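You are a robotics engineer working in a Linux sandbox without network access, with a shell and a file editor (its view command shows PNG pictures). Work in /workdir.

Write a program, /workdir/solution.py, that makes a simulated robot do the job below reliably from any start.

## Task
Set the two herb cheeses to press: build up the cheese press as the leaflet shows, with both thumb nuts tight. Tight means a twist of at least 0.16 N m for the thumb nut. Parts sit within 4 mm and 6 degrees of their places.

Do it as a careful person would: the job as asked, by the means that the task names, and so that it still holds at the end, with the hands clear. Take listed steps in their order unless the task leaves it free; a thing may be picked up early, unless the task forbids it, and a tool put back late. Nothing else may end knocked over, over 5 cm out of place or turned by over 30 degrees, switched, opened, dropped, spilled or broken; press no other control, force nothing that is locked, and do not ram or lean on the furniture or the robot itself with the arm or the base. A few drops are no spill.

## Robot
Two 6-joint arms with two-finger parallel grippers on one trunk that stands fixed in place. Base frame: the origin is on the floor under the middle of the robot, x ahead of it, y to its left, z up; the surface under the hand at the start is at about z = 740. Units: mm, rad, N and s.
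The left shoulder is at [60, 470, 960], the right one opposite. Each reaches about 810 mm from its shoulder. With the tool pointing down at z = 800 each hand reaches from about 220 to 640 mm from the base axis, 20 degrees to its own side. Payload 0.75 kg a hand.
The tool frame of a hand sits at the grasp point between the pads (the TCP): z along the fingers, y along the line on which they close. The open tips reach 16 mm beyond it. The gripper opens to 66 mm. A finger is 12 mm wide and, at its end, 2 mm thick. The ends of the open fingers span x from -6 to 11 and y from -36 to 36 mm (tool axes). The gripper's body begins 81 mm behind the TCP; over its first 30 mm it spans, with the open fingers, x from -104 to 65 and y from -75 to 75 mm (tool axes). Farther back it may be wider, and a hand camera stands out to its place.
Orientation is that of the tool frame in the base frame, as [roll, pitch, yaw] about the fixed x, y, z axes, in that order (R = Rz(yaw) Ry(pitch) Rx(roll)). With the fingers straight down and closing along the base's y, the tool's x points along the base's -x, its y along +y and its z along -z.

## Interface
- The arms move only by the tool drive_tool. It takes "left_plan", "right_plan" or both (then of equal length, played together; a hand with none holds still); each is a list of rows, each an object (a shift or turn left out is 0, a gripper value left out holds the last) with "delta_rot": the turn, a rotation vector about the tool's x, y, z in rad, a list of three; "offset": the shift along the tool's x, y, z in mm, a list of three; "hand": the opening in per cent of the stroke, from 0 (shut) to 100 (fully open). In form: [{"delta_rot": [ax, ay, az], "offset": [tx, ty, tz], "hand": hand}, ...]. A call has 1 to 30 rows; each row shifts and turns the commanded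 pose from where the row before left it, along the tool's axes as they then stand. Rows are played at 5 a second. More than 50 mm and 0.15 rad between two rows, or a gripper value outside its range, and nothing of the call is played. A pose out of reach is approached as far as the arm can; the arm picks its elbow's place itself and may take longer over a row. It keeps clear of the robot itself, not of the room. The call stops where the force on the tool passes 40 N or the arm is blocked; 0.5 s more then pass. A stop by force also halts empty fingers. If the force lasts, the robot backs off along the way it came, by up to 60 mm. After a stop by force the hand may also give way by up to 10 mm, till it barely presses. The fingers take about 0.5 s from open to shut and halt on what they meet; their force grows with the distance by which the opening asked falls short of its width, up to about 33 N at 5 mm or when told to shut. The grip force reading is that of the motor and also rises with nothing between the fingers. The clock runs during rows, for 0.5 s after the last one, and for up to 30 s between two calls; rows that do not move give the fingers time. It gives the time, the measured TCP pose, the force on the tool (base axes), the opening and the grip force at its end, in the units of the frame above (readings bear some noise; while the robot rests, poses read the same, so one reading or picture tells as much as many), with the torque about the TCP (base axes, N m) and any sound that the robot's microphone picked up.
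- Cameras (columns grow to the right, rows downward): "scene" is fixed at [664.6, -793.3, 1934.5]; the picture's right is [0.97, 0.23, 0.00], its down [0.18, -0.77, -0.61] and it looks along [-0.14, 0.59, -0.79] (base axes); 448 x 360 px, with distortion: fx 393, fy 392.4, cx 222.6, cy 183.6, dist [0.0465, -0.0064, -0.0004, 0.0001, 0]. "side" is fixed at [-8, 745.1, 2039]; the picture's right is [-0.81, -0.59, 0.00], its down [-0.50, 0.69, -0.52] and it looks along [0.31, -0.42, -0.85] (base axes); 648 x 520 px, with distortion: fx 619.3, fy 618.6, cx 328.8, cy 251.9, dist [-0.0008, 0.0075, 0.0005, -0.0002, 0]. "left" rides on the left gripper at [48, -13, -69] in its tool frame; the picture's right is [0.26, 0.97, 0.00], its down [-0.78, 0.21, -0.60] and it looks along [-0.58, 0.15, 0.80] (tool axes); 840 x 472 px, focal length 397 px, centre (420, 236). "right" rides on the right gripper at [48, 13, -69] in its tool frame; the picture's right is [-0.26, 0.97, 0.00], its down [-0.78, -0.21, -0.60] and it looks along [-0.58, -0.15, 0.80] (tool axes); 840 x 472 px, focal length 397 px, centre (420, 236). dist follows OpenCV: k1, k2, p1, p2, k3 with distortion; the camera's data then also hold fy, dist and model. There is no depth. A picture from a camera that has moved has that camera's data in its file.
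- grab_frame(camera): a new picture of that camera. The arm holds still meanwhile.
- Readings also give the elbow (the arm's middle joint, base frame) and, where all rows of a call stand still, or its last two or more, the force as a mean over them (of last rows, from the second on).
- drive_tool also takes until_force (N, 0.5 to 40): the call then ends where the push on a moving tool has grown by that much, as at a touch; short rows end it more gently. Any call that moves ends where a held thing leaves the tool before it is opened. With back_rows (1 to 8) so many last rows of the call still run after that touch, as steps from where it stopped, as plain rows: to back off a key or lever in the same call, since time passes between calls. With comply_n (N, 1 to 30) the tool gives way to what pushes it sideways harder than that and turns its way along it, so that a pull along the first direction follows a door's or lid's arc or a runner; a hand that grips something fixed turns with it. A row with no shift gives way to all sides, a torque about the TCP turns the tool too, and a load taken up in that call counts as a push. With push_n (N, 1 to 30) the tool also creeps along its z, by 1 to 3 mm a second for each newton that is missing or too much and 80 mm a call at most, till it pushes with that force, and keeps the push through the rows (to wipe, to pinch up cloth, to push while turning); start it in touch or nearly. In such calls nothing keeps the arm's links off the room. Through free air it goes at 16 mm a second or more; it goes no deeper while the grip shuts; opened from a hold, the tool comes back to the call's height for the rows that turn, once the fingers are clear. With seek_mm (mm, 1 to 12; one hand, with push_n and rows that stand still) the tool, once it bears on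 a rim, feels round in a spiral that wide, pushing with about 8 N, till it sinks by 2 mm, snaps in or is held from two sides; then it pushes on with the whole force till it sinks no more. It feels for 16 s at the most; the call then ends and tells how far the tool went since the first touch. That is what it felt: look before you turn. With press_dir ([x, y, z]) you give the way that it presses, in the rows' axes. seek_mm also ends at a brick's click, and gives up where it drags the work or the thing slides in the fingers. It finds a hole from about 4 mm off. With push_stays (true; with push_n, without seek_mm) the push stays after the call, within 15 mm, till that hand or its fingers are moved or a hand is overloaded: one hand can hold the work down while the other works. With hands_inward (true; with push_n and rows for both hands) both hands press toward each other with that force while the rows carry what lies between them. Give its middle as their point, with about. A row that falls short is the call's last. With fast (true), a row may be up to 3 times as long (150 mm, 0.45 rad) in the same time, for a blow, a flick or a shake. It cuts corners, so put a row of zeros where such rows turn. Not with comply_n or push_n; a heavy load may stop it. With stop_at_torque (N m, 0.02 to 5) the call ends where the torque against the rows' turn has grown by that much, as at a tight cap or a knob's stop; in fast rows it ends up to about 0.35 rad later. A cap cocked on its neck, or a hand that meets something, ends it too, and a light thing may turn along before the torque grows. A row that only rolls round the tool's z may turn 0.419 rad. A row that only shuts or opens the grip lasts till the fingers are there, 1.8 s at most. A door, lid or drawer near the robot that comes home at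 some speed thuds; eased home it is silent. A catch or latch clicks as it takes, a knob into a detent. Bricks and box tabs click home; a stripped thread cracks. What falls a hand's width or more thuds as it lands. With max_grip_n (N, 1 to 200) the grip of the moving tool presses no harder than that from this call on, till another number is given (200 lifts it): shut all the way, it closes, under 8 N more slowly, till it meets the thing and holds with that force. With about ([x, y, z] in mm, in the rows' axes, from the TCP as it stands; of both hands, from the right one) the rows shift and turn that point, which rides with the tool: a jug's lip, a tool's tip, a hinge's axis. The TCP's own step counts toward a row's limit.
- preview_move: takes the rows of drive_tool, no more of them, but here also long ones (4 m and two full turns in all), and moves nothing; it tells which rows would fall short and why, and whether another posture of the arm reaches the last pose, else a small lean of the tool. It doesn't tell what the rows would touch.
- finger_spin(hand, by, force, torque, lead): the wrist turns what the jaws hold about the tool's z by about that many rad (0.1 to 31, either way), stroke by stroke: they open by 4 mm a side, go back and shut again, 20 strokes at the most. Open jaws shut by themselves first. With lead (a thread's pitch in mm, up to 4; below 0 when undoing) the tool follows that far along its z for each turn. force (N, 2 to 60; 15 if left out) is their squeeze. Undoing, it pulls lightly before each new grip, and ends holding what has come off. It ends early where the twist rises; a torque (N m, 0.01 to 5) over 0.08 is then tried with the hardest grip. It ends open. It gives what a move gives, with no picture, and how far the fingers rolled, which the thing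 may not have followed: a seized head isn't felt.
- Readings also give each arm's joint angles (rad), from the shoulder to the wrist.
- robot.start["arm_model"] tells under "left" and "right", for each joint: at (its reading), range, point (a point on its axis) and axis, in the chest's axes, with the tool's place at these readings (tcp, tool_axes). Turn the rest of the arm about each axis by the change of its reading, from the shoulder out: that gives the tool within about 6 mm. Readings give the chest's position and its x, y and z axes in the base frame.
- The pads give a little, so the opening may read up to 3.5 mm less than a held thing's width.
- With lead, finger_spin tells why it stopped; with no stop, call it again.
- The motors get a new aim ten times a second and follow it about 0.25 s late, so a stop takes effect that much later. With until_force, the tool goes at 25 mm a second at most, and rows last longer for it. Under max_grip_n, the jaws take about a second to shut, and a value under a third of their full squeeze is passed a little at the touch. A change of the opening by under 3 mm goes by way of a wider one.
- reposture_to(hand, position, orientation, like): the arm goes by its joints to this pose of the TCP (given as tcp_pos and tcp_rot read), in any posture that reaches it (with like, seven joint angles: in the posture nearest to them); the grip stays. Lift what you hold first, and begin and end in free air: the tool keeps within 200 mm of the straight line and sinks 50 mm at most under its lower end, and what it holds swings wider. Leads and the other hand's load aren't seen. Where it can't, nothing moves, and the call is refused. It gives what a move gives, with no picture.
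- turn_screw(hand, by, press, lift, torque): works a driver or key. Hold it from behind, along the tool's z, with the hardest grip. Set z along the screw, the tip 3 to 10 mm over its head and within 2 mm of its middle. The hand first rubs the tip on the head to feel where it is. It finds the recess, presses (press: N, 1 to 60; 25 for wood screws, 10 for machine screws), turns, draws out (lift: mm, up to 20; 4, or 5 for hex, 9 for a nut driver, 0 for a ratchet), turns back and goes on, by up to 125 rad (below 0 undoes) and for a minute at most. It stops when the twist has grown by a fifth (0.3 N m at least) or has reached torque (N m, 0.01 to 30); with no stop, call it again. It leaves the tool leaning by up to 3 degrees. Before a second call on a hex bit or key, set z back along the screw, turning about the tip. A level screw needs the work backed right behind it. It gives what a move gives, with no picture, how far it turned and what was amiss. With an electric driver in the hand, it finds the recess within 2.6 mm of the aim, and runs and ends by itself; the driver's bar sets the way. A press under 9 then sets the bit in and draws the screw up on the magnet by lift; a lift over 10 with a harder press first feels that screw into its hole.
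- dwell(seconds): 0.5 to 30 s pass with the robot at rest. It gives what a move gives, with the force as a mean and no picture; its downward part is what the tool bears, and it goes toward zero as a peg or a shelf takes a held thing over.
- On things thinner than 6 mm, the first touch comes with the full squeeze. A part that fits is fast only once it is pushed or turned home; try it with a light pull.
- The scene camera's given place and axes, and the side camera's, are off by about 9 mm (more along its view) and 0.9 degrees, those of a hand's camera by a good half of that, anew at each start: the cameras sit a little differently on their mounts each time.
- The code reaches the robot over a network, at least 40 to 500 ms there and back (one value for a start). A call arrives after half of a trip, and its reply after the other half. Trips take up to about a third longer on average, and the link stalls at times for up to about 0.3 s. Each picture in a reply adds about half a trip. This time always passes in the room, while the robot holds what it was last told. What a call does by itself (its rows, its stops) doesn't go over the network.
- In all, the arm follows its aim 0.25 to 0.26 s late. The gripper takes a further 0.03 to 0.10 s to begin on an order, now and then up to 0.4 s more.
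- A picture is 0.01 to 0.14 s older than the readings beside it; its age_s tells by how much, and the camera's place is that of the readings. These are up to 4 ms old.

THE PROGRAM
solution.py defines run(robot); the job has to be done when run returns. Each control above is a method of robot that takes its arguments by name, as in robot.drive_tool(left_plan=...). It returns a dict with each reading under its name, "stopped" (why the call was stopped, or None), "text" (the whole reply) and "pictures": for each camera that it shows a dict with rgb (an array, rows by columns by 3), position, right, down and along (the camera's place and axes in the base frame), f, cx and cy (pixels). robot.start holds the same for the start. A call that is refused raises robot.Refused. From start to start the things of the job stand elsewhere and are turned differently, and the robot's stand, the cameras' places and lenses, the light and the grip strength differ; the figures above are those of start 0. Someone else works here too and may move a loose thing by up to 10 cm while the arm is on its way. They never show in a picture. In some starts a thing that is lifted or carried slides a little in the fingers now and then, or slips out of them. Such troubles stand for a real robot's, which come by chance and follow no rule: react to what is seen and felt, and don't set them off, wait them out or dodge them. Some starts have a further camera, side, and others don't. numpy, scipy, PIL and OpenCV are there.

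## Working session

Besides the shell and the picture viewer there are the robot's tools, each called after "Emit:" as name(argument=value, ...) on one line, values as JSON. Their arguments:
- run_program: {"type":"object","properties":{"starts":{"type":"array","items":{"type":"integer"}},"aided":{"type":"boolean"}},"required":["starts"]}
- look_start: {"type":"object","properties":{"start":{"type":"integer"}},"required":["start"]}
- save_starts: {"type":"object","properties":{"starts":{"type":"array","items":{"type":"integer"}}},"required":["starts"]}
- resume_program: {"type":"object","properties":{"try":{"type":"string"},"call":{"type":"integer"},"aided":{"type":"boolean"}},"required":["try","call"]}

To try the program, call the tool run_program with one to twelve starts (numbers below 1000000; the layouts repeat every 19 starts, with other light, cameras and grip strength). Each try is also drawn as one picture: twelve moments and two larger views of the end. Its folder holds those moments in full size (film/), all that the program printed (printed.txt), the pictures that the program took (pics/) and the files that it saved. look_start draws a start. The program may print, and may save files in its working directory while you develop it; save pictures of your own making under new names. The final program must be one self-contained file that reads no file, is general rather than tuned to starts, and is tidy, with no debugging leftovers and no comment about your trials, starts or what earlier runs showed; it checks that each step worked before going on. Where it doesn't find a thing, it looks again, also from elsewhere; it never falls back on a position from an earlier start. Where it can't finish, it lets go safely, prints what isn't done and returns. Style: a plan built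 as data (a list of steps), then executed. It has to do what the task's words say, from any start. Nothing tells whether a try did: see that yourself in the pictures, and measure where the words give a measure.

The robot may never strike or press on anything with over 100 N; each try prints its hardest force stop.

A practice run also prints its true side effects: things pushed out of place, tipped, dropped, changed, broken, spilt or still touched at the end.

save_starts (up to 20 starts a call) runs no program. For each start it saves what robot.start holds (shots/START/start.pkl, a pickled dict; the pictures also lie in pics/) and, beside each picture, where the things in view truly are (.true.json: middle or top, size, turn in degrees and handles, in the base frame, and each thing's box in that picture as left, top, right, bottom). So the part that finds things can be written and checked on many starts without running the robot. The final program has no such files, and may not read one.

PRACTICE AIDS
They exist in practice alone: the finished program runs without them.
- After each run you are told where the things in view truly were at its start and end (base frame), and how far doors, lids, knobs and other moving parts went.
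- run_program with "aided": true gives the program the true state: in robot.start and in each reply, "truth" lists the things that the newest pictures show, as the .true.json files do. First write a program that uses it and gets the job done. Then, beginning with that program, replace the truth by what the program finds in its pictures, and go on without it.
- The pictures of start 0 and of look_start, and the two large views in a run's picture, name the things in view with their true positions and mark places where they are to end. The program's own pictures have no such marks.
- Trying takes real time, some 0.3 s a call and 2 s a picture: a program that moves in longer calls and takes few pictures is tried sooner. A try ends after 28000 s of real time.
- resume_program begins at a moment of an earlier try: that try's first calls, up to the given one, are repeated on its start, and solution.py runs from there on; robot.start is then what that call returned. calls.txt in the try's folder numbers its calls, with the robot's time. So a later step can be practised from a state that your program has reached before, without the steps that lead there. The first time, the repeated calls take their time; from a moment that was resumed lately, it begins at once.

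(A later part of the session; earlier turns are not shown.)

Emit:
run_program(starts=[130,131,132,133,134,135,136,137,138,139], aided=true)

```text
start 130: the program ran to its end; ended at 2795 s after 1679 calls; force stops 0; side effects: none; picture: runs/048_start130/film.png
truly, at the start (base frame, mm): cheese press base middle [446.0, -102.0, 830.0], turned 11.0 degrees; whey tray middle [472.0, 146.0, 751.0], turned 129.0 degrees; draining grid middle [723.0, 253.0, 757.0], turned 20.0 degrees; pressing bar middle [736.0, -345.0, 748.0], turned 13.0 degrees; cheese mould middle [613.0, 83.0, 770.0], turned 94.0 degrees; herb cheese middle [355.0, -312.0, 763.0], turned 145.0 degrees; wooden follower middle [289.0, -489.0, 760.0], turned -83.0 degrees; press spring middle [572.0, -525.0, 758.0], turned 135.0 degrees; brass washer middle [300.0, -387.0, 743.0], turned -86.0 degrees; cheese mould middle [565.0, 416.0, 770.0], turned -38.0 degrees; herb cheese middle [510.0, -279.0, 767.0], turned 105.0 degrees; wooden follower middle [629.0, -3.0, 760.0], turned 107.0 degrees; press spring middle [521.0, -370.0, 758.0], turned -1.0 degrees; brass washer middle [630.0, -478.0, 743.0], turned 67.0 degrees; thumb nut middle [601.0, -241.0, 749.0], turned -31.0 degrees; thumb nut middle [519.0, -483.0, 749.0], turned -51.0 degrees
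truly, at the end (base frame, mm): cheese press base middle [445.0, -111.0, 830.0], turned 7.0 degrees; whey tray middle [444.0, -112.0, 764.0], turned 7.0 degrees; draining grid middle [445.0, -112.0, 774.0], turned 7.0 degrees; pressing bar middle [445.0, -111.0, 860.0], turned 7.0 degrees; cheese mould middle [487.0, -107.0, 792.0], turned 56.0 degrees; wooden follower middle [402.0, -116.0, 832.0], turned -27.0 degrees; press spring middle [341.0, -124.0, 886.0], turned -172.0 degrees; brass washer middle [341.0, -124.0, 907.0], turned -51.0 degrees; cheese mould middle [402.0, -117.0, 792.0], turned 131.0 degrees; herb cheese middle [488.0, -106.0, 789.0], turned -135.0 degrees; wooden follower middle [487.0, -107.0, 832.0], turned 85.0 degrees; press spring middle [548.0, -98.0, 886.0], turned -108.0 degrees; brass washer middle [549.0, -97.0, 907.0], turned 157.0 degrees; thumb nut middle [549.0, -98.0, 920.0], turned -6.0 degrees; thumb nut middle [340.0, -124.0, 920.0], turned 17.0 degrees; lollipop middle [360.0, 765.0, 780.0], turned -90.0 degrees
Setback while trying to fit the grid: INJECTED drop of the grid
Setback while trying to fit the first cheese: the right arm stopped short (stopped in row 4 (right hand): the held thing left the tool; the commanded pose is now the measured one)
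Setback while trying to fit the first cheese: the right arm stopped short (stopped in row 4 (right hand): the held thing left the tool; the commanded pose is now the measured one)
Setback while trying to fit the first cheese: the right arm stopped short (stopped in row 9 (right hand): the held thing left the tool; the commanded pose is now the measured one)
Setback while trying to fit the bar: the right arm stopped short (stopped in row 1 (right hand): the held thing left the tool; the commanded pose is now the measured one)
Setback while trying to fit the second spring: the spring does not go into its place
Setback while trying to fit the second washer: the right arm stopped short (stopped in row 15 (right hand): the held thing left the tool; the commanded pose is now the measured one)
The first nut is tight: 0.24 N m beyond its free run.
The second nut is tight: 0.28 N m beyond its free run.
The cheeses are set to press.

start 131: the program ran to its end; ended at 2234 s after 1291 calls; force stops 0; side effects: none; picture: runs/048_start131/film.png
truly, at the start (base frame, mm): cheese press base middle [403.0, 104.0, 830.0], turned 119.0 degrees; whey tray middle [370.0, 356.0, 751.0], turned 153.0 degrees; draining grid middle [659.0, 305.0, 757.0], turned 162.0 degrees; pressing bar middle [672.0, -265.0, 748.0], turned 95.0 degrees; cheese mould middle [613.0, 456.0, 770.0], turned -96.0 degrees; herb cheese middle [559.0, -252.0, 767.0], turned -126.0 degrees; wooden follower middle [588.0, 125.0, 760.0], turned -56.0 degrees; press spring middle [546.0, -331.0, 758.0], turned -3.0 degrees; brass washer middle [598.0, -360.0, 743.0], turned 67.0 degrees; cheese mould middle [682.0, 549.0, 770.0], turned 19.0 degrees; herb cheese middle [394.0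, -246.0, 763.0], turned 103.0 degrees; wooden follower middle [624.0, 18.0, 760.0], turned 70.0 degrees; press spring middle [521.0, -376.0, 758.0], turned -63.0 degrees; brass washer middle [621.0, -106.0, 743.0], turned 109.0 degrees; thumb nut middle [298.0, -76.0, 749.0], turned -82.0 degrees; thumb nut middle [489.0, -428.0, 749.0], turned -18.0 degrees
truly, at the end (base frame, mm): cheese press base middle [403.0, 104.0, 830.0], turned 119.0 degrees; whey tray middle [404.0, 104.0, 764.0], turned 119.0 degrees; draining grid middle [403.0, 105.0, 774.0], turned 119.0 degrees; pressing bar middle [405.0, 104.0, 860.0], turned 119.0 degrees; cheese mould middle [425.0, 66.0, 792.0], turned 50.0 degrees; herb cheese middle [425.0, 65.0, 789.0], turned -85.0 degrees; wooden follower middle [425.0, 65.0, 832.0], turned -70.0 degrees; press spring middle [453.0, 13.0, 886.0], turned 146.0 degrees; brass washer middle [455.0, 12.0, 907.0], turned -170.0 degrees; cheese mould middle [383.0, 142.0, 792.0], turned 119.0 degrees; herb cheese middle [383.0, 144.0, 789.0], turned -67.0 degrees; wooden follower middle [383.0, 142.0, 832.0], turned -63.0 degrees; press spring middle [352.0, 197.0, 886.0], turned 106.0 degrees; brass washer middle [354.0, 196.0, 907.0], turned -135.0 degrees; thumb nut middle [454.0, 12.0, 920.0], turned -63.0 degrees; thumb nut middle [353.0, 196.0, 920.0], turned -155.0 degrees
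Setback while trying to fit the first mould: the mould is not where it was
Setback while trying to fit the first cheese: INJECTED drop of the cheese
Setback while trying to fit the first washer: INJECTED drop of the washer
The first nut is tight: 0.26 N m beyond its free run.
The second nut is tight: 0.26 N m beyond its free run.
The cheeses are set to press.

start 132: the program ran to its end; ended at 2187 s after 816 calls; force stops 0; side effects: none; picture: runs/048_start132/film.png
truly, at the start (base frame, mm): cheese press base middle [396.0, 91.0, 830.0], turned -49.0 degrees; whey tray middle [370.0, 441.0, 751.0], turned 132.0 degrees; draining grid middle [601.0, 178.0, 757.0], turned -91.0 degrees; pressing bar middle [635.0, -231.0, 748.0], turned -92.0 degrees; cheese mould middle [678.0, 367.0, 770.0], turned -50.0 degrees; herb cheese middle [460.0, -484.0, 763.0], turned -131.0 degrees; wooden follower middle [722.0, -283.0, 760.0], turned 8.0 degrees; press spring middle [537.0, -469.0, 758.0], turned -38.0 degrees; brass washer middle [526.0, -148.0, 743.0], turned -132.0 degrees; cheese mould middle [363.0, 279.0, 770.0], turned 2.0 degrees; herb cheese middle [360.0, -301.0, 763.0], turned 159.0 degrees; wooden follower middle [292.0, -117.0, 760.0], turned -91.0 degrees; press spring middle [577.0, -102.0, 758.0], turned -15.0 degrees; brass washer middle [537.0, -284.0, 743.0], turned 23.0 degrees; thumb nut middle [688.0, -420.0, 749.0], turned -76.0 degrees; thumb nut middle [332.0, -203.0, 749.0], turned 47.0 degrees
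truly, at the end (base frame, mm): cheese press base middle [396.0, 91.0, 830.0], turned -49.0 degrees; whey tray middle [396.0, 92.0, 764.0], turned 131.0 degrees; draining grid middle [396.0, 92.0, 774.0], turned -48.0 degrees; pressing bar middle [635.0, -231.0, 748.0], turned -92.0 degrees; cheese mould middle [368.0, 125.0, 792.0], turned 113.0 degrees; herb cheese middle [369.0, 124.0, 789.0], turned 152.0 degrees; wooden follower middle [722.0, -283.0, 760.0], turned 8.0 degrees; press spring middle [537.0, -469.0, 758.0], turned -38.0 degrees; brass washer middle [526.0, -148.0, 743.0], turned -132.0 degrees; cheese mould middle [424.0, 61.0, 792.0], turned 24.0 degrees; herb cheese middle [424.0, 62.0, 789.0], turned -15.0 degrees; wooden follower middle [202.0, -132.0, 759.0], turned -165.0 degrees; press spring middle [577.0, -102.0, 758.0], turned -15.0 degrees; brass washer middle [537.0, -284.0, 743.0], turned 23.0 degrees; thumb nut middle [688.0, -420.0, 749.0], turned -76.0 degrees; thumb nut middle [332.0, -203.0, 749.0], turned 47.0 degrees
Setback while trying to fit the first follower: the fingers missed the follower
Setback while trying to fit the first follower: INJECTED drop of the follower
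Setback while trying to fit the first follower: a follower is nowhere to be seen
Setback while trying to fit the first follower: a follower is nowhere to be seen
Setback while trying to fit the first follower: a follower is nowhere to be seen
Setback while trying to fit the first follower: a follower is nowhere to be seen
Setback while trying to fit the first follower: a follower is nowhere to be seen
Not done: fit the first follower; fit the second follower; centre the moulds; make room for the last parts; fit the bar; fit the first spring; fit the second spring; fit the first washer; fit the second washer; fit the first nut; fit the second nut; tighten the first nut; tighten the second nut

start 133: the program ran to its end; ended at 2301 s after 1502 calls; force stops 0; side effects: none; picture: runs/048_start133/film.png
truly, at the start (base frame, mm): cheese press base middle [462.0, 111.0, 830.0], turned -88.0 degrees; whey tray middle [377.0, 380.0, 751.0], turned 116.0 degrees; draining grid middle [556.0, 411.0, 757.0], turned -84.0 degrees; pressing bar middle [660.0, -122.0, 748.0], turned -93.0 degrees; cheese mould middle [711.0, 325.0, 770.0], turned -90.0 degrees; herb cheese middle [627.0, 200.0, 763.0], turned -71.0 degrees; wooden follower middle [449.0, -313.0, 760.0], turned -93.0 degrees; press spring middle [671.0, -397.0, 758.0], turned -148.0 degrees; brass washer middle [288.0, -54.0, 743.0], turned -68.0 degrees; cheese mould middle [417.0, 582.0, 770.0], turned 97.0 degrees; herb cheese middle [559.0, -118.0, 763.0], turned 107.0 degrees; wooden follower middle [599.0, 77.0, 760.0], turned 92.0 degrees; press spring middle [615.0, -278.0, 758.0], turned 55.0 degrees; brass washer middle [693.0, -294.0, 743.0], turned -138.0 degrees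; thumb nut middle [599.0, 10.0, 749.0], turned -102.0 degrees; thumb nut middle [285.0, -253.0, 749.0], turned 118.0 degrees
truly, at the end (base frame, mm): cheese press base middle [460.0, 112.0, 830.0], turned -88.0 degrees; whey tray middle [461.0, 112.0, 764.0], turned 92.0 degrees; draining grid middle [462.0, 112.0, 774.0], turned -88.0 degrees; pressing bar middle [461.0, 111.0, 860.0], turned -88.0 degrees; cheese mould middle [461.0, 154.0, 792.0], turned 127.0 degrees; herb cheese middle [462.0, 68.0, 789.0], turned -84.0 degrees; wooden follower middle [461.0, 153.0, 832.0], turned -27.0 degrees; press spring middle [462.0, 7.0, 886.0], turned -100.0 degrees; brass washer middle [463.0, 8.0, 907.0], turned 5.0 degrees; cheese mould middle [463.0, 68.0, 792.0], turned 39.0 degrees; herb cheese middle [460.0, 153.0, 789.0], turned 161.0 degrees; wooden follower middle [462.0, 68.0, 832.0], turned 82.0 degrees; press spring middle [457.0, 216.0, 886.0], turned 119.0 degrees; brass washer middle [458.0, 217.0, 907.0], turned 21.0 degrees; thumb nut middle [457.0, 217.0, 920.0], turned 177.0 degrees; thumb nut middle [463.0, 7.0, 920.0], turned -63.0 degrees
Setback while trying to fit the second mould: the mould is not held as planned
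Setback while trying to fit the second cheese: INJECTED drop of the cheese
Setback while trying to fit the first washer: the washer does not go into its place
The first nut is tight: 0.26 N m beyond its free run.
The second nut is tight: 0.27 N m beyond its free run.
The cheeses are set to press.

start 134: the program ran to its end; ended at 2245 s after 1309 calls; force stops 0; side effects: none; picture: runs/048_start134/film.png
truly, at the start (base frame, mm): cheese press base middle [371.0, 10.0, 830.0], turned -3.0 degrees; whey tray middle [381.0, 242.0, 751.0], turned 147.0 degrees; draining grid middle [556.0, 197.0, 757.0], turned 95.0 degrees; pressing bar middle [604.0, -75.0, 748.0], turned -65.0 degrees; cheese mould middle [427.0, 438.0, 770.0], turned -177.0 degrees; herb cheese middle [328.0, -133.0, 763.0], turned 129.0 degrees; wooden follower middle [606.0, -441.0, 760.0], turned -77.0 degrees; press spring middle [411.0, -497.0, 758.0], turned 25.0 degrees; brass washer middle [568.0, -544.0, 743.0], turned -34.0 degrees; cheese mould middle [634.0, 409.0, 770.0], turned -53.0 degrees; herb cheese middle [622.0, -320.0, 763.0], turned -96.0 degrees; wooden follower middle [726.0, -420.0, 760.0], turned 172.0 degrees; press spring middle [534.0, -300.0, 758.0], turned -108.0 degrees; brass washer middle [356.0, -538.0, 743.0], turned -116.0 degrees; thumb nut middle [370.0, -319.0, 749.0], turned -57.0 degrees; thumb nut middle [545.0, -357.0, 749.0], turned -119.0 degrees
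truly, at the end (base frame, mm): cheese press base middle [372.0, 9.0, 830.0], turned -3.0 degrees; whey tray middle [371.0, 9.0, 764.0], turned -2.0 degrees; draining grid middle [372.0, 9.0, 774.0], turned -2.0 degrees; pressing bar middle [371.0, 8.0, 860.0], turned -2.0 degrees; cheese mould middle [415.0, 7.0, 792.0], turned 143.0 degrees; herb cheese middle [416.0, 7.0, 789.0], turned -66.0 degrees; wooden follower middle [415.0, 8.0, 832.0], turned -29.0 degrees; press spring middle [267.0, 12.0, 886.0], turned -37.0 degrees; brass washer middle [266.0, 13.0, 907.0], turned -39.0 degrees; cheese mould middle [329.0, 12.0, 792.0], turned -75.0 degrees; herb cheese middle [330.0, 12.0, 789.0], turned 31.0 degrees; wooden follower middle [329.0, 11.0, 832.0], turned -116.0 degrees; press spring middle [478.0, 4.0, 886.0], turned 39.0 degrees; brass washer middle [476.0, 4.0, 907.0], turned 132.0 degrees; thumb nut middle [477.0, 4.0, 920.0], turned 180.0 degrees; thumb nut middle [267.0, 13.0, 920.0], turned -54.0 degrees
Setback while trying to fit the second mould: the mould is not where it was
Setback while trying to fit the second mould: INJECTED drop of the mould
Setback while trying to fit the first cheese: INJECTED drop of the cheese
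Setback while trying to fit the second cheese: INJECTED drop of the cheese
Setback while trying to fit the first spring: INJECTED drop of the spring
The first nut is tight: 0.24 N m beyond its free run.
The second nut is tight: 0.28 N m beyond its free run.
The cheeses are set to press.

start 135: the program ran to its end; ended at 2504 s after 1373 calls; force stops 0; side effects: none; picture: runs/048_start135/film.png
truly, at the start (base frame, mm): cheese press base middle [322.0, -69.0, 830.0], turned 2.0 degrees; whey tray middle [378.0, 300.0, 751.0], turned 69.0 degrees; draining grid middle [510.0, 138.0, 757.0], turned -92.0 degrees; pressing bar middle [624.0, -358.0, 748.0], turned 93.0 degrees; cheese mould middle [313.0, 81.0, 770.0], turned 16.0 degrees; herb cheese middle [494.0, -463.0, 763.0], turned -91.0 degrees; wooden follower middle [564.0, -163.0, 760.0], turned 104.0 degrees; press spring middle [304.0, -210.0, 758.0], turned 123.0 degrees; brass washer middle [245.0, -245.0, 743.0], turned -165.0 degrees; cheese mould middle [576.0, 458.0, 770.0], turned -37.0 degrees; herb cheese middle [388.0, -473.0, 763.0], turned -148.0 degrees; wooden follower middle [596.0, 1.0, 760.0], turned 160.0 degrees; press spring middle [627.0, -177.0, 758.0], turned -103.0 degrees; brass washer middle [397.0, -605.0, 743.0], turned -79.0 degrees; thumb nut middle [698.0, -388.0, 749.0], turned 11.0 degrees; thumb nut middle [550.0, -246.0, 749.0], turned 49.0 degrees
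truly, at the end (base frame, mm): cheese press base middle [321.0, -70.0, 830.0], turned 3.0 degrees; whey tray middle [321.0, -70.0, 764.0], turned 3.0 degrees; draining grid middle [321.0, -68.0, 774.0], turned -177.0 degrees; pressing bar middle [322.0, -69.0, 860.0], turned -177.0 degrees; cheese mould middle [277.0, -70.0, 792.0], turned 156.0 degrees; herb cheese middle [364.0, -68.0, 789.0], turned -38.0 degrees; wooden follower middle [277.0, -71.0, 832.0], turned 170.0 degrees; press spring middle [217.0, -73.0, 886.0], turned 150.0 degrees; brass washer middle [427.0, -64.0, 907.0], turned -5.0 degrees; cheese mould middle [364.0, -67.0, 792.0], turned 27.0 degrees; herb cheese middle [279.0, -71.0, 789.0], turned -95.0 degrees; wooden follower middle [365.0, -67.0, 832.0], turned 129.0 degrees; press spring middle [425.0, -64.0, 886.0], turned -84.0 degrees; brass washer middle [216.0, -75.0, 907.0], turned 12.0 degrees; thumb nut middle [216.0, -74.0, 920.0], turned 77.0 degrees; thumb nut middle [426.0, -65.0, 920.0], turned -34.0 degrees
Setback while trying to fit the second mould: INJECTED drop of the mould
Setback while trying to fit the first spring: INJECTED drop of the spring
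Setback while trying to fit the first nut: INJECTED drop of the nut
Setback while trying to fit the second nut: INJECTED drop of the nut
The first nut is tight: 0.28 N m beyond its free run.
The second nut is tight: 0.24 N m beyond its free run.
The cheeses are set to press.

start 136: the program ran to its end; ended at 2785 s after 1310 calls; force stops 0; side effects: none; picture: runs/048_start136/film.png
truly, at the start (base frame, mm): cheese press base middle [437.0, -115.0, 830.0], turned -163.0 degrees; whey tray middle [383.0, 125.0, 751.0], turned -95.0 degrees; draining grid middle [588.0, 87.0, 757.0], turned 75.0 degrees; pressing bar middle [280.0, -536.0, 748.0], turned -70.0 degrees; cheese mould middle [383.0, 353.0, 770.0], turned 54.0 degrees; herb cheese middle [425.0, -316.0, 771.0], turned 3.0 degrees; wooden follower middle [558.0, -367.0, 760.0], turned -88.0 degrees; press spring middle [725.0, -494.0, 758.0], turned -110.0 degrees; brass washer middle [647.0, -613.0, 743.0], turned 160.0 degrees; cheese mould middle [583.0, 311.0, 770.0], turned 114.0 degrees; herb cheese middle [516.0, -501.0, 763.0], turned 5.0 degrees; wooden follower middle [542.0, -674.0, 760.0], turned -49.0 degrees; press spring middle [603.0, -576.0, 758.0], turned -127.0 degrees; brass washer middle [636.0, -261.0, 743.0], turned 41.0 degrees; thumb nut middle [383.0, -561.0, 749.0], turned -34.0 degrees; thumb nut middle [282.0, -265.0, 749.0], turned -29.0 degrees
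truly, at the end (base frame, mm): cheese press base middle [436.0, -115.0, 830.0], turned -163.0 degrees; whey tray middle [436.0, -115.0, 764.0], turned -163.0 degrees; draining grid middle [437.0, -115.0, 774.0], turned 17.0 degrees; pressing bar middle [436.0, -114.0, 860.0], turned -162.0 degrees; cheese mould middle [397.0, -127.0, 792.0], turned -171.0 degrees; herb cheese middle [397.0, -127.0, 789.0], turned 45.0 degrees; wooden follower middle [480.0, -101.0, 832.0], turned -53.0 degrees; press spring middle [537.0, -82.0, 886.0], turned -66.0 degrees; brass washer middle [336.0, -146.0, 907.0], turned -136.0 degrees; cheese mould middle [479.0, -101.0, 792.0], turned -19.0 degrees; herb cheese middle [479.0, -103.0, 789.0], turned 157.0 degrees; wooden follower middle [396.0, -127.0, 832.0], turned 34.0 degrees; press spring middle [336.0, -146.0, 886.0], turned -21.0 degrees; brass washer middle [536.0, -83.0, 907.0], turned 54.0 degrees; thumb nut middle [336.0, -146.0, 920.0], turned 39.0 degrees; thumb nut middle [536.0, -83.0, 920.0], turned -132.0 degrees
Setback while trying to fit the grid: INJECTED drop of the grid
Setback while trying to fit the first follower: the follower sits askew
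Setback while trying to fit the first follower: no arm can bring the follower to its place
Setback while trying to fit the first spring: INJECTED drop of the spring
Setback while trying to fit the first nut: INJECTED drop of the nut
The first nut is tight: 0.28 N m beyond its free run.
The second nut is tight: 0.23 N m beyond its free run.
The cheeses are set to press.

start 137: the program ran to its end; ended at 2808 s after 1459 calls; force stops 0; side effects: none; picture: runs/048_start137/film.png
truly, at the start (base frame, mm): cheese press base middle [461.0, -50.0, 830.0], turned 42.0 degrees; whey tray middle [401.0, 191.0, 751.0], turned 178.0 degrees; draining grid middle [587.0, 190.0, 757.0], turned -105.0 degrees; pressing bar middle [641.0, -417.0, 748.0], turned 91.0 degrees; cheese mould middle [529.0, 483.0, 770.0], turned -165.0 degrees; herb cheese middle [340.0, -380.0, 763.0], turned 57.0 degrees; wooden follower middle [545.0, -235.0, 760.0], turned -83.0 degrees; press spring middle [657.0, -49.0, 758.0], turned -71.0 degrees; brass washer middle [266.0, -438.0, 743.0], turned 133.0 degrees; cheese mould middle [302.0, 299.0, 770.0], turned -37.0 degrees; herb cheese middle [479.0, -425.0, 763.0], turned -29.0 degrees; wooden follower middle [566.0, -313.0, 760.0], turned 93.0 degrees; press spring middle [697.0, -314.0, 758.0], turned -77.0 degrees; brass washer middle [580.0, -397.0, 743.0], turned 34.0 degrees; thumb nut middle [656.0, -118.0, 749.0], turned -20.0 degrees; thumb nut middle [311.0, -216.0, 749.0], turned 123.0 degrees
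truly, at the end (base frame, mm): cheese press base middle [461.0, -50.0, 830.0], turned 42.0 degrees; whey tray middle [462.0, -50.0, 764.0], turned -139.0 degrees; draining grid middle [463.0, -49.0, 774.0], turned -139.0 degrees; pressing bar middle [462.0, -49.0, 860.0], turned 41.0 degrees; cheese mould middle [494.0, -21.0, 792.0], turned 15.0 degrees; herb cheese middle [430.0, -78.0, 789.0], turned 2.0 degrees; wooden follower middle [493.0, -21.0, 832.0], turned 0.0 degrees; press spring middle [540.0, 21.0, 886.0], turned -66.0 degrees; brass washer middle [540.0, 21.0, 907.0], turned -2.0 degrees; cheese mould middle [431.0, -78.0, 792.0], turned 101.0 degrees; herb cheese middle [494.0, -22.0, 789.0], turned -13.0 degrees; wooden follower middle [431.0, -78.0, 832.0], turned 165.0 degrees; press spring middle [382.0, -120.0, 886.0], turned -47.0 degrees; brass washer middle [384.0, -119.0, 907.0], turned 72.0 degrees; thumb nut middle [540.0, 20.0, 920.0], turned -1.0 degrees; thumb nut middle [383.0, -120.0, 920.0], turned 165.0 degrees
Setback while trying to fit the grid: the fingers missed the grid
Setback while trying to fit the first cheese: INJECTED drop of the cheese
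Setback while trying to fit the first cheese: the cheese is not where it was
Setback while trying to fit the second cheese: INJECTED drop of the cheese
Setback while trying to fit the second cheese: the right arm stopped short (stopped in row 4 (right hand): the held thing left the tool; the commanded pose is now the measured one)
Setback while trying to fit the second follower: INJECTED drop of the follower
Setback while trying to fit the bar: INJECTED drop of the bar
The first nut is tight: 0.24 N m beyond its free run.
The second nut is tight: 0.26 N m beyond its free run.
The cheeses are set to press.

start 138: the program ran to its end; ended at 2330 s after 1395 calls; force stops 0; side effects: none; picture: runs/048_start138/film.png
truly, at the start (base frame, mm): cheese press base middle [377.0, 59.0, 830.0], turned -45.0 degrees; whey tray middle [516.0, 301.0, 751.0], turned 15.0 degrees; draining grid middle [646.0, 56.0, 757.0], turned 109.0 degrees; pressing bar middle [719.0, -275.0, 748.0], turned -39.0 degrees; cheese mould middle [501.0, 442.0, 770.0], turned -166.0 degrees; herb cheese middle [540.0, -120.0, 763.0], turned 177.0 degrees; wooden follower middle [327.0, -137.0, 760.0], turned 5.0 degrees; press spring middle [616.0, -92.0, 758.0], turned -68.0 degrees; brass washer middle [230.0, -247.0, 743.0], turned 23.0 degrees; cheese mould middle [725.0, 396.0, 770.0], turned 9.0 degrees; herb cheese middle [282.0, -313.0, 763.0], turned 119.0 degrees; wooden follower middle [703.0, -427.0, 760.0], turned 50.0 degrees; press spring middle [523.0, -187.0, 758.0], turned 17.0 degrees; brass washer middle [524.0, -232.0, 743.0], turned 117.0 degrees; thumb nut middle [470.0, -316.0, 749.0], turned 5.0 degrees; thumb nut middle [624.0, -406.0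, 749.0], turned -167.0 degrees
truly, at the end (base frame, mm): cheese press base middle [376.0, 58.0, 830.0], turned -45.0 degrees; whey tray middle [377.0, 58.0, 764.0], turned -45.0 degrees; draining grid middle [377.0, 57.0, 774.0], turned -46.0 degrees; pressing bar middle [376.0, 58.0, 860.0], turned 135.0 degrees; cheese mould middle [406.0, 27.0, 792.0], turned 126.0 degrees; herb cheese middle [407.0, 26.0, 789.0], turned 147.0 degrees; wooden follower middle [406.0, 28.0, 832.0], turned 178.0 degrees; press spring middle [303.0, 134.0, 886.0], turned -37.0 degrees; brass washer middle [302.0, 133.0, 907.0], turned -118.0 degrees; cheese mould middle [346.0, 89.0, 792.0], turned 140.0 degrees; herb cheese middle [347.0, 89.0, 789.0], turned -21.0 degrees; wooden follower middle [345.0, 89.0, 832.0], turned 113.0 degrees; press spring middle [449.0, -16.0, 886.0], turned 20.0 degrees; brass washer middle [449.0, -16.0, 907.0], turned 165.0 degrees; thumb nut middle [303.0, 133.0, 920.0], turned -77.0 degrees; thumb nut middle [450.0, -17.0, 920.0], turned -116.0 degrees
Setback while trying to fit the second mould: INJECTED drop of the mould
Setback while trying to fit the first cheese: INJECTED drop of the cheese
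Setback while trying to fit the first cheese: the right arm stopped short (stopped in row 9 (right hand): the held thing left the tool; the commanded pose is now the measured one)
Setback while trying to fit the first follower: INJECTED drop of the follower
The first nut is tight: 0.24 N m beyond its free run.
The second nut is tight: 0.24 N m beyond its free run.
The cheeses are set to press.

start 139: the program ran to its end; ended at 1569 s after 911 calls; force stops 0; side effects: none; picture: runs/048_start139/film.png
truly, at the start (base frame, mm): cheese press base middle [449.0, -55.0, 830.0], turned -98.0 degrees; whey tray middle [356.0, 207.0, 751.0], turned 59.0 degrees; draining grid middle [516.0, 201.0, 757.0], turned -97.0 degrees; pressing bar middle [560.0, -498.0, 748.0], turned 91.0 degrees; cheese mould middle [433.0, 395.0, 770.0], turned 37.0 degrees; herb cheese middle [453.0, -337.0, 771.0], turned -39.0 degrees; wooden follower middle [608.0, -43.0, 760.0], turned -47.0 degrees; press spring middle [426.0, -499.0, 758.0], turned -121.0 degrees; brass washer middle [474.0, -541.0, 743.0], turned 31.0 degrees; cheese mould middle [674.0, 401.0, 770.0], turned -16.0 degrees; herb cheese middle [410.0, -578.0, 763.0], turned 1.0 degrees; wooden follower middle [470.0, -437.0, 760.0], turned 76.0 degrees; press spring middle [355.0, -403.0, 758.0], turned 72.0 degrees; brass washer middle [762.0, -490.0, 743.0], turned 1.0 degrees; thumb nut middle [592.0, -177.0, 749.0], turned -96.0 degrees; thumb nut middle [663.0, -252.0, 749.0], turned -180.0 degrees
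truly, at the end (base frame, mm): cheese press base middle [449.0, -55.0, 830.0], turned -98.0 degrees; whey tray middle [449.0, -55.0, 764.0], turned -97.0 degrees; draining grid middle [448.0, -55.0, 774.0], turned -97.0 degrees; pressing bar middle [449.0, -55.0, 860.0], turned -98.0 degrees; cheese mould middle [454.0, -12.0, 792.0], turned -133.0 degrees; herb cheese middle [444.0, -99.0, 789.0], turned 73.0 degrees; wooden follower middle [444.0, -98.0, 832.0], turned -149.0 degrees; press spring middle [462.0, 50.0, 886.0], turned 50.0 degrees; brass washer middle [435.0, -159.0, 907.0], turned 79.0 degrees; cheese mould middle [443.0, -98.0, 792.0], turned -60.0 degrees; herb cheese middle [454.0, -12.0, 789.0], turned -109.0 degrees; wooden follower middle [455.0, -13.0, 832.0], turned 176.0 degrees; press spring middle [434.0, -160.0, 886.0], turned 99.0 degrees; brass washer middle [808.0, -510.0, 743.0], turned 4.0 degrees; thumb nut middle [592.0, -177.0, 749.0], turned -96.0 degrees; thumb nut middle [663.0, -252.0, 749.0], turned -180.0 degrees
Setback while trying to fit the first cheese: the right arm stopped short (stopped in row 9 (right hand): the held thing left the tool; the commanded pose is now the measured one)
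Setback while trying to fit the first follower: INJECTED drop of the follower
Setback while trying to fit the bar: INJECTED drop of the bar
Setback while trying to fit the second spring: INJECTED drop of the spring
Setback while trying to fit the second washer: INJECTED drop of the washer
Setback while trying to fit the second washer: the washer is not where it was
Setback while trying to fit the second washer: no arm can bring the washer to its place
Setback while trying to fit the second washer: no arm can bring the washer to its place
Setback while trying to fit the second washer: no arm can bring the washer to its place
Setback while trying to fit the second washer: no arm can bring the washer to its place
Setback while trying to fit the second washer: no arm can bring the washer to its place
Not done: fit the second washer; fit the first nut; fit the second nut; tighten the first nut; tighten the second nut
```

```bash
cd /workdir/runs; F=' (lower|lift|guess|slide|stroke|wring|bear) '; awk '/step name=fit the first follower/{f=1} f' 048_start132/trace.txt | grep -v -E "$F" | cut -c1-200 | head -30; echo; awk '/step name=fit the second washer/{f=1} f' 048_start139/trace.txt | grep -v -E "$F" | cut -c1-200 | head -22
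```

```text
348 step name=fit the first follower t=524.50 cpu=43.22 wall=352.90
348 plan arm=left cost=4.98 direct=True tilt=22.00 slant=(0 0 0) at=[291.93 -115.49 740.18] lie=0.03 grip=((0 0 23) 0 26 0 False)
355 hover sighting=(0.49 0.90 1.00 1.00 38.80) moved=[-0.24 0.42 -0.00]
361 hover sighting=(0.79 0.81 1.00 1.00 51.60) moved=[0.03 -0.17 -0.01]
370 down short=-5.32
371 shut opening=0.00
373 SETBACK why=the fingers missed the follower
383 examined spot=[291.71 -115.23 750.00] found=[298.17 -135.28 745.97] axis=[-0.00 -0.00 1.00]
383 plan arm=left cost=6.61 direct=True tilt=-22.00 slant=(0 0 0) at=[298.18 -135.27 739.97] lie=0.08 grip=((0 0 23) 0 26 0 False)
389 hover sighting=(1.00 0.95 1.00 1.00 71.00) moved=[-0.02 -0.04 0.87]
395 hover sighting=(1.00 0.76 1.00 1.00 47.20) moved=[0.03 0.14 -0.14]
404 down short=-4.99
405 shut opening=24.60
409 SETBACK why=INJECTED drop of the follower
418 examined spot=[402.96 8.94 750.00] found=None axis=None
425 examined spot=[424.34 63.35 811.73] found=None axis=None
436 examined spot=[198.48 -140.88 766.15] found=None axis=None
495 SETBACK why=a follower is nowhere to be seen
503 examined spot=[424.25 63.45 811.59] found=None axis=None
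514 examined spot=[198.06 -141.51 766.15] found=None axis=None
575 SETBACK why=a follower is nowhere to be seen
583 examined spot=[424.26 63.47 811.54] found=None axis=None
594 examined spot=[198.79 -141.58 766.15] found=None axis=None
655 SETBACK why=a follower is nowhere to be seen
663 examined spot=[424.28 63.46 811.49] found=None axis=None
674 examined spot=[198.13 -141.28 766.15] found=None axis=None
735 SETBACK why=a follower is nowhere to be seen
743 examined spot=[424.29 63.47 811.45] found=None axis=None
754 examined spot=[199.07 -141.68 766.15] found=None axis=None
815 SETBACK why=a follower is nowhere to be seen

832 step name=fit the second washer t=1381.70 cpu=170.65 wall=988.07
832 plan arm=right cost=9.72 direct=True tilt=44.00 slant=(0 0 0) at=[762.20 -489.35 739.78] lie=0.09 grip=((0 0 0) 0 24 0 False)
836 hover sighting=(1.00 0.62 1.00 1.00 28.60) moved=[-0.71 0.06 -0.00]
842 hover sighting=(1.00 0.67 1.00 1.00 31.35) moved=[-0.34 0.11 -0.00]
850 down short=-0.54
851 shut opening=22.40
853 SOUND l=heard: thud
854 SETBACK why=INJECTED drop of the washer
868 examined spot=[744.48 -368.08 750.00] found=[754.27 -476.78 742.88] axis=[-0.00 0.00 1.00]
868 plan arm=right cost=8.44 direct=True tilt=-38.00 slant=(0 0 0) at=[754.27 -476.79 739.88] lie=0.03 grip=((0 0 0) 0 24 0 False)
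872 hover sighting=(1.00 0.78 1.00 1.00 37.20) moved=[-0.09 0.21 -0.01]
879 hover sighting=(1.00 0.00 0.00 0.00 -97.20) moved=[0.00 0.00 0.00]
879 SETBACK why=the washer is not where it was
886 examined spot=[754.18 -476.57 750.00] found=[808.16 -508.80 742.88] axis=[-0.00 0.00 1.00]
886 SETBACK why=no arm can bring the washer to its place
892 examined spot=[808.16 -508.80 750.00] found=[808.15 -508.96 742.85] axis=[-0.00 0.00 1.00]
892 SETBACK why=no arm can bring the washer to its place
898 examined spot=[808.15 -508.96 750.00] found=[808.42 -509.00 742.92] axis=[-0.00 0.00 1.00]
898 SETBACK why=no arm can bring the washer to its place
904 examined spot=[808.42 -509.00 750.00] found=[808.28 -508.84 742.82] axis=[-0.00 0.00 1.00]
904 SETBACK why=no arm can bring the washer to its place
910 examined spot=[808.28 -508.84 750.00] found=[808.62 -508.89 742.72] axis=[-0.00 0.00 1.00]
```

```bash
cd /workdir/dev; sed -n 1,262p src/e_planning.py
```

```text
# ---------------------------------------------------------------------------- room to move

CELL, MAP_CORNER, MAP_SHAPE = 2.0, np.array([0.0, -900.0]), (480, 900)
FINGERTIP = np.array([3.0, 0.0, 13.0])  # the point that the fingertips pinch
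HAND_PIECES = [corners((-24, 22), (-75, 75), (-81, -111)), corners((20, 65), (-32, 32), (-58, -95)),
               corners((-104, -20), (-24, 24), (-98, -135)), corners((-40, 45), (-50, 50), (-111, -225))]


def skin(points, spacing):
    """Points all over the convex hull of the given ones."""
    faces = []
    for a, b, c in points[ConvexHull(points).simplices]:
        count = int(max(norm(b - a), norm(c - a), norm(c - b)) / spacing) + 1
        i, j = np.triu_indices(count + 1)
        faces.append(a + np.outer(i, b - a) / count + np.outer(count - j, c - a) / count)
    faces = np.vstack(faces)
    return np.vstack([points, faces[np.unique(np.rint(faces / spacing), axis=0, return_index=True)[1]]])


@functools.lru_cache(None)
def hand_skin(opening):
    return np.vstack([skin(piece, 4) for piece in finger_pieces(opening)] + [skin(piece, 7) for piece in HAND_PIECES])


def forearm_skin(arm, pose):
    """Points on the underside of the forearm when the tool has this pose."""
    elbow, wrist = (at[:3, 3] for at in joint_frames(arm.side, arm.joints_for(pose))[2:4])
    breadth = np.outer(np.linspace(-45, 45, 12), unit(cross(wrist - elbow, UP))) - 45 * UP
    return (np.linspace(elbow, wrist, 36)[:, None] + breadth).reshape(-1, 3)


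def cells_of(points):
    cells = np.rint((points[..., :2] - MAP_CORNER) / CELL).astype(np.int32)
    return np.clip(cells, 0, np.subtract(MAP_SHAPE, 1))


def disc(radius):
    return cv2.getStructuringElement(cv2.MORPH_ELLIPSE, (2 * round(radius / CELL) + 1,) * 2)


class Clutter:
    """Where the bare table has been seen, and where something that is no part, such as the leaflet."""
    SPOTS = corners(*(corner + CELL * np.arange(0, size, 2) for corner, size in zip(MAP_CORNER, MAP_SHAPE)), (TABLE,))

    def __init__(self):
        self.bare, self.foreign = np.zeros((2, len(self.SPOTS)), bool)

    def add(self, world, camera, picture):
        labels, free = world.unexplained(camera, picture, world.things)
        local = apply(inv(camera), self.SPOTS)
        near = np.flatnonzero((local[:, 2] > 30) & (norm(local, axis=1) < 900))
        pixels = pixels_of(local[near])
        self.bare[near] |= lookup(labels, pixels) == LABEL["table"]
        self.foreign[near] |= lookup(free & (labels != LABEL["unseen"]), pixels)
        unknown = np.flatnonzero(self.foreign & ~self.bare)
        for thing in world.things:
            if thing.parent is None and thing.seen():
                spots = unknown[norm(self.SPOTS[unknown] - thing.pose()[:3, 3], axis=1) < thing.prisms[0].radius + 30]
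                self.foreign[spots] = thing.prisms[0].distance(apply(inv(thing.pose()), self.SPOTS[spots])) > 15

    def as_map(self, flags):
        return flags.reshape(MAP_SHAPE[0] // 2, -1).repeat(2, 0).repeat(2, 1).astype(np.uint8)

    def heights(self):
        """A small unknown patch counts as a stray part, a large one as the leaflet, which leans back."""
        unknown = cv2.morphologyEx(self.as_map(self.foreign & ~self.bare), cv2.MORPH_OPEN, disc(8))
        unknown[:cells_of(WORK_AREA[0] + 40)[0]] = unknown[:, self.as_map(self.bare).sum(0) * CELL < 200] = 0
        _, patches, stats, _ = cv2.connectedComponentsWithStats(unknown)
        large = stats[:, cv2.CC_STAT_AREA] * CELL ** 2 > 9000
        slope = np.minimum(20 + 2.6 * CELL * np.cumsum(unknown, 0), 270)
        heights = (unknown * np.where(large[patches], slope, 50)).astype(np.float32)
        heights[:cells_of(WORK_AREA[0] - 10)[0]] = 110  # the slab that carries the arms
        return heights


class Terrain:
    """The height of everything on the table, grown by several margins."""
    MARGINS = (2, 4, 6, 10, 16, 24)

    def __init__(self, things, heights):
        for thing in things:
            pose = thing.pose()
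            for prism in thing.prisms:
                layer, outline = np.zeros_like(heights), apply(pose, prism.vertices)
                cv2.fillConvexPoly(layer, cv2.convexHull(cells_of(outline)[:, ::-1].copy()), outline[:, 2].max() - TABLE)
                if prism.cavity and tilt_of(pose) < 10 * DEG:
                    floor = apply(pose, prism.cavity.rim + UP * prism.cavity.low)
                    cv2.fillPoly(layer, [cells_of(floor)[:, ::-1].copy()], floor[:, 2].max() - TABLE)
                np.maximum(heights, layer, out=heights)
        self.taken = heights > 0
        self.grown = np.stack([TABLE + cv2.dilate(np.where(self.taken, heights + margin, np.float32(-3)), disc(margin))
                               for margin in self.MARGINS], -1)

    def shortfalls(self, points):
        """For each margin, how far the points would have to rise to keep it."""
        rows, columns = cells_of(points).T
        return (self.grown[rows, columns] - points[:, 2:]).max(0)

    def clearance(self, points):
        return max((margin for margin, lack in zip(self.MARGINS, self.shortfalls(points)) if lack <= 0), default=0)


# ---------------------------------------------------------------------------- choosing grasps and ways

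LONGEST_REACH = 600.0  # from the shoulder to the wrist
JOINT_RANGES = np.array([[-2.0, -1.5, 0.3, -2.6, 0.15, -2.95], [2.0, 1.205, 2.8, 2.6, 2.1, 2.95]])
TILTS = np.array([0, 12, -12, 22, -22, 31, -31, 38, -38, 44, -44, 49, -49, 54, -54]) * DEG

# A grip: the pinched point in the part's frame, the heading at which the jaws close across it,
# the width between the jaws, a cost, and whether it comes from the side, for a part that has fallen over.
Grip = namedtuple("Grip", "point heading width cost lying", defaults=(0, False))


def sidewise(height, width, cost=0):
    return [Grip((0, 0, height), heading, width, cost, True) for heading in (0, np.pi)]


def endwise(raised, length):
    return [Grip((-raised, 0, length / 2), heading, length, 6, True) for heading in (-np.pi / 2, np.pi / 2)]


GRIPS = {
    "tray": [Grip((0, 43.5, 10), heading, 3) for heading in (0, np.pi)]
    + [Grip((83.5, 0, 10), heading, 3, 6) for heading in (-np.pi / 2, np.pi / 2)],
    "grid": [Grip((0, 0, height), heading, width, cost + extra) for height, cost in ((19, 0), (26, 3))
             for heading, width, extra in ((np.pi / 2, 8, 0), (0, 30, 3))],
    "mould": [Grip((0, 0, 39), 0, 60), Grip((0, 0, 48), 0, 60, 3), *sidewise(39, 60), *sidewise(18, 60, 3),
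              *endwise(17, 60)],
    "cheese": [Grip((0, 0, 33), 0, 51), Grip((0, 0, 38), 0, 51, 3), *sidewise(32, 51), *endwise(6, 46)],
    "follower": [Grip((0, 0, 23), 0, 26), Grip((0, 0, 31), 0, 26, 3), *sidewise(25, 26)],
    "bar": [Grip((along, 0, 6), 0, 32, (along / 20) ** 2) for along in range(-100, 101, 20)],
    "spring": [Grip((0, 0, 14), 0, 17.4), Grip((0, 0, 25), 0, 17.4, 3), *sidewise(20, 17.4), *endwise(0, 36)],
    "washer": [Grip((0, 0, 0), 0, 24)],
    "nut": [Grip((0, 0, 10), 0, 31), *sidewise(11, 31), *endwise(4, 18)],
}
# Turns in degrees by which the hand may come askew to a far or fallen part, which yields as the jaws shut.
SQUARE, SWIVELS = (0, 0, 0), [(0, 0, turn) for turn in (-20, -10, 10, 20)]
SLANTS = {"grid": SWIVELS, "bar": [(roll, 0, turn) for roll in (-16, -9, 9, 16) for turn in (-12, 0, 12)]}

PICK_HOVER = 55.0
STROKE_STEP = 7.5 * DEG
KNOB, PAD = np.array([0, 0, 12.0]), np.array([1.5, 0, 12])  # the points of nut and tool that meet for turning

Way = namedtuple("Way", "arm grip tilt")
# A hold at some pose: the turn that is applied to the symmetric part, and the hand's slant.
Hold = namedtuple("Hold", "cost turn slant")
# A transfer: the tool's pose on the part as it lies, and on the part once that is held; the part's pose at the end.
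Transfer = namedtuple("Transfer", "cost arm grip tilt slant approach grasp goal")


def pointing(heading, tilt):
    """The tool's turn with its fingers down, tilted towards the heading; its camera is at the rear."""
    return spin(heading) @ frame(turn=(0, np.pi - tilt, 0))


@functools.lru_cache(None)
def grasp_of(grip, tilt, slant=SQUARE):
    """The tool's pose in the part's frame, with the fingertips just above the part's underside at least."""
    if grip.lying:
        return frame(grip.point, (0, -np.pi / 2, 0)) @ pointing(grip.heading + slant[2] * DEG, tilt) @ frame(-FINGERTIP)
    grasp = frame(grip.point, np.radians(slant)) @ pointing(grip.heading, tilt) @ frame(-FINGERTIP)
    lowest = apply(grasp, np.vstack(finger_pieces(grip.width)))[:, 2].min()
    return rise(max(0.0, (0.0 if slant[0] else 1.2) - lowest)) @ grasp


def gape(width):
    """The opening with which the fingers come down around a part and leave it."""
    return min(66, round(width) + 12)


def symmetries(kind, pose):
    """The turns that leave a part looking the same; if it lies on its side, those that keep the jaws level."""
    if abs(pose[2, 2]) > 0.7:
        count = KINDS[kind].turns or 48
        return np.array([spin(2 * np.pi * number / count) for number in range(count)])
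    flips = [about(KINDS[kind].prisms[0].middle, (0, angle, 0)) for angle in (0, np.pi)[:1 + (kind in REVERSIBLE)]]
    return np.array([spin(bearing(-pose[2])) @ flip @ spin(angle) for flip in flips for angle in (0, np.pi)])


def roomy_gape(width, pose, terrain):
    """As wide an opening as the things around leave room for; a hand that leans to one jaw keeps it narrow."""
    wider = [min(66, gape(width) + more) for more in (16, 8) if abs(pose[2, 1]) < 0.1]
    return next((opening for opening in wider if terrain.clearance(apply(pose, hand_skin(opening))) >= 6), gape(width))


def within_reach(arm, pose, extra=-2):
    """The pose, drawn in towards the shoulder as far as need be."""
    wrist = arm.wrist(pose)
    excess = norm(wrist[:2]) - np.sqrt(max((LONGEST_REACH + extra) ** 2 - wrist[2] ** 2, 0))
    return frame(-max(excess, 0) * unit(wrist * (1, 1, 0))) @ pose


def strain(arm, poses):
    """How awkward these poses are for the arm; infinite where they are out of its range."""
    joints = arm.joints_for(poses)
    stretch = norm(arm.wrist(poses), axis=-1)
    allowed = ((joints > JOINT_RANGES[0]) & (joints < JOINT_RANGES[1])).all(-1) & (stretch < LONGEST_REACH)
    near_limits = np.maximum([(stretch - 560) / 18, (joints[..., 1] - 1.1) / 0.04, (0.4 - joints[..., 4]) / 0.1], 0)
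    return np.where(allowed, (near_limits ** 2).sum(0) + joints ** 2 @ (0, 0, 0, 2, 0, 0.05), np.inf)


def crowding(arm, pose, opening, terrain):
    """How close the arm comes to things at this pose and on its way down to it; infinite if it touches."""
    points = apply(pose, hand_skin(opening))
    clearance = min(terrain.clearance(points), points[hand_skin(opening)[:, 2] < -30, 2].min() - TABLE - 4)
    if clearance >= 2:
        clearance = min(clearance, 0.6 * terrain.clearance(forearm_skin(arm, pose)))
    for lifted in (rise(height) @ pose for height in (70, 130, 190)):
        if clearance >= 2 and norm(arm.wrist(lifted)) > LONGEST_REACH:
            clearance = min(clearance, terrain.clearance(apply(within_reach(arm, lifted), hand_skin(opening))))
    return 16 / clearance if clearance >= 2 else np.inf


def ways_for(arms, kind, fallen=False):
    return [Way(*way) for way in itertools.product(arms, GRIPS[kind], TILTS) if fallen or not way[1].lying]


def easiest(arm, tools, hover, opening, terrain, costs=0):
    """The cost and the number of the easiest of some tool poses, each reached from above."""
    strains = costs + strain(arm, np.vstack([tools, rise(hover) @ tools])).reshape(2, -1).max(0)
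    strains += 0.5 * (np.arccos(np.clip(-tools[:, 2, 2], -1, 1)) / (20 * DEG)) ** 2
    strains[(tools[:, 2, :3] @ np.vstack(HAND_PIECES).T).min(1) + tools[:, 2, 3] < TABLE] = np.inf
    best = (np.inf, 0)
    for number in np.argsort(strains):
        if strains[number] + 1 >= best[0]:
            break
        best = min(best, (strains[number] + crowding(arm, tools[number], opening, terrain), number))
    return best


def holds(ways, kind, pose, hover, terrain, slants=()):
    """The easiest hold for each way in which a part can be held at this pose."""
    rim = KINDS[kind].prisms[0].rim + 4 * UP
    choices = list(itertools.product(symmetries(kind, pose), [SQUARE] + [
        slant for slant in slants if terrain.clearance(apply(pose @ spin(slant[2] * DEG), rim))]))
    found = {}
    for way in ways:
        tools = np.array([pose @ turn @ grasp_of(way.grip, way.tilt, slant) for turn, slant in choices])
        cost, number = easiest(way.arm, tools, hover, gape(way.grip.width), terrain,
                               norm([slant for _, slant in choices], axis=1) * 0.8)
        if cost < np.inf:
            found[way] = Hold(cost, *choices[number])
    return found


def drawbacks(way):
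    """The cost of a way to hold a part: of the grip, and of having the part on the camera's blind side."""
    aside = inv(grasp_of(way.grip, way.tilt))[1, 3] * np.sign(MOUNTS[way.arm.side][1, 3])
    return way.grip.cost + 5 * (aside > 20)


def transfer_between(starts, ends, goal):
    """The easiest transfer, given the holds at its start and at its end; None if they share no way."""
    transfers = [Transfer(start.cost + ends[way].cost + drawbacks(way), *way, start.slant,
                          start.turn @ grasp_of(way.grip, way.tilt, start.slant), grasp_of(way.grip, way.tilt),
                          goal @ ends[way].turn)
                 for way, start in starts.items() if way in ends]
    return min(transfers, key=lambda transfer: transfer.cost, default=None)
```

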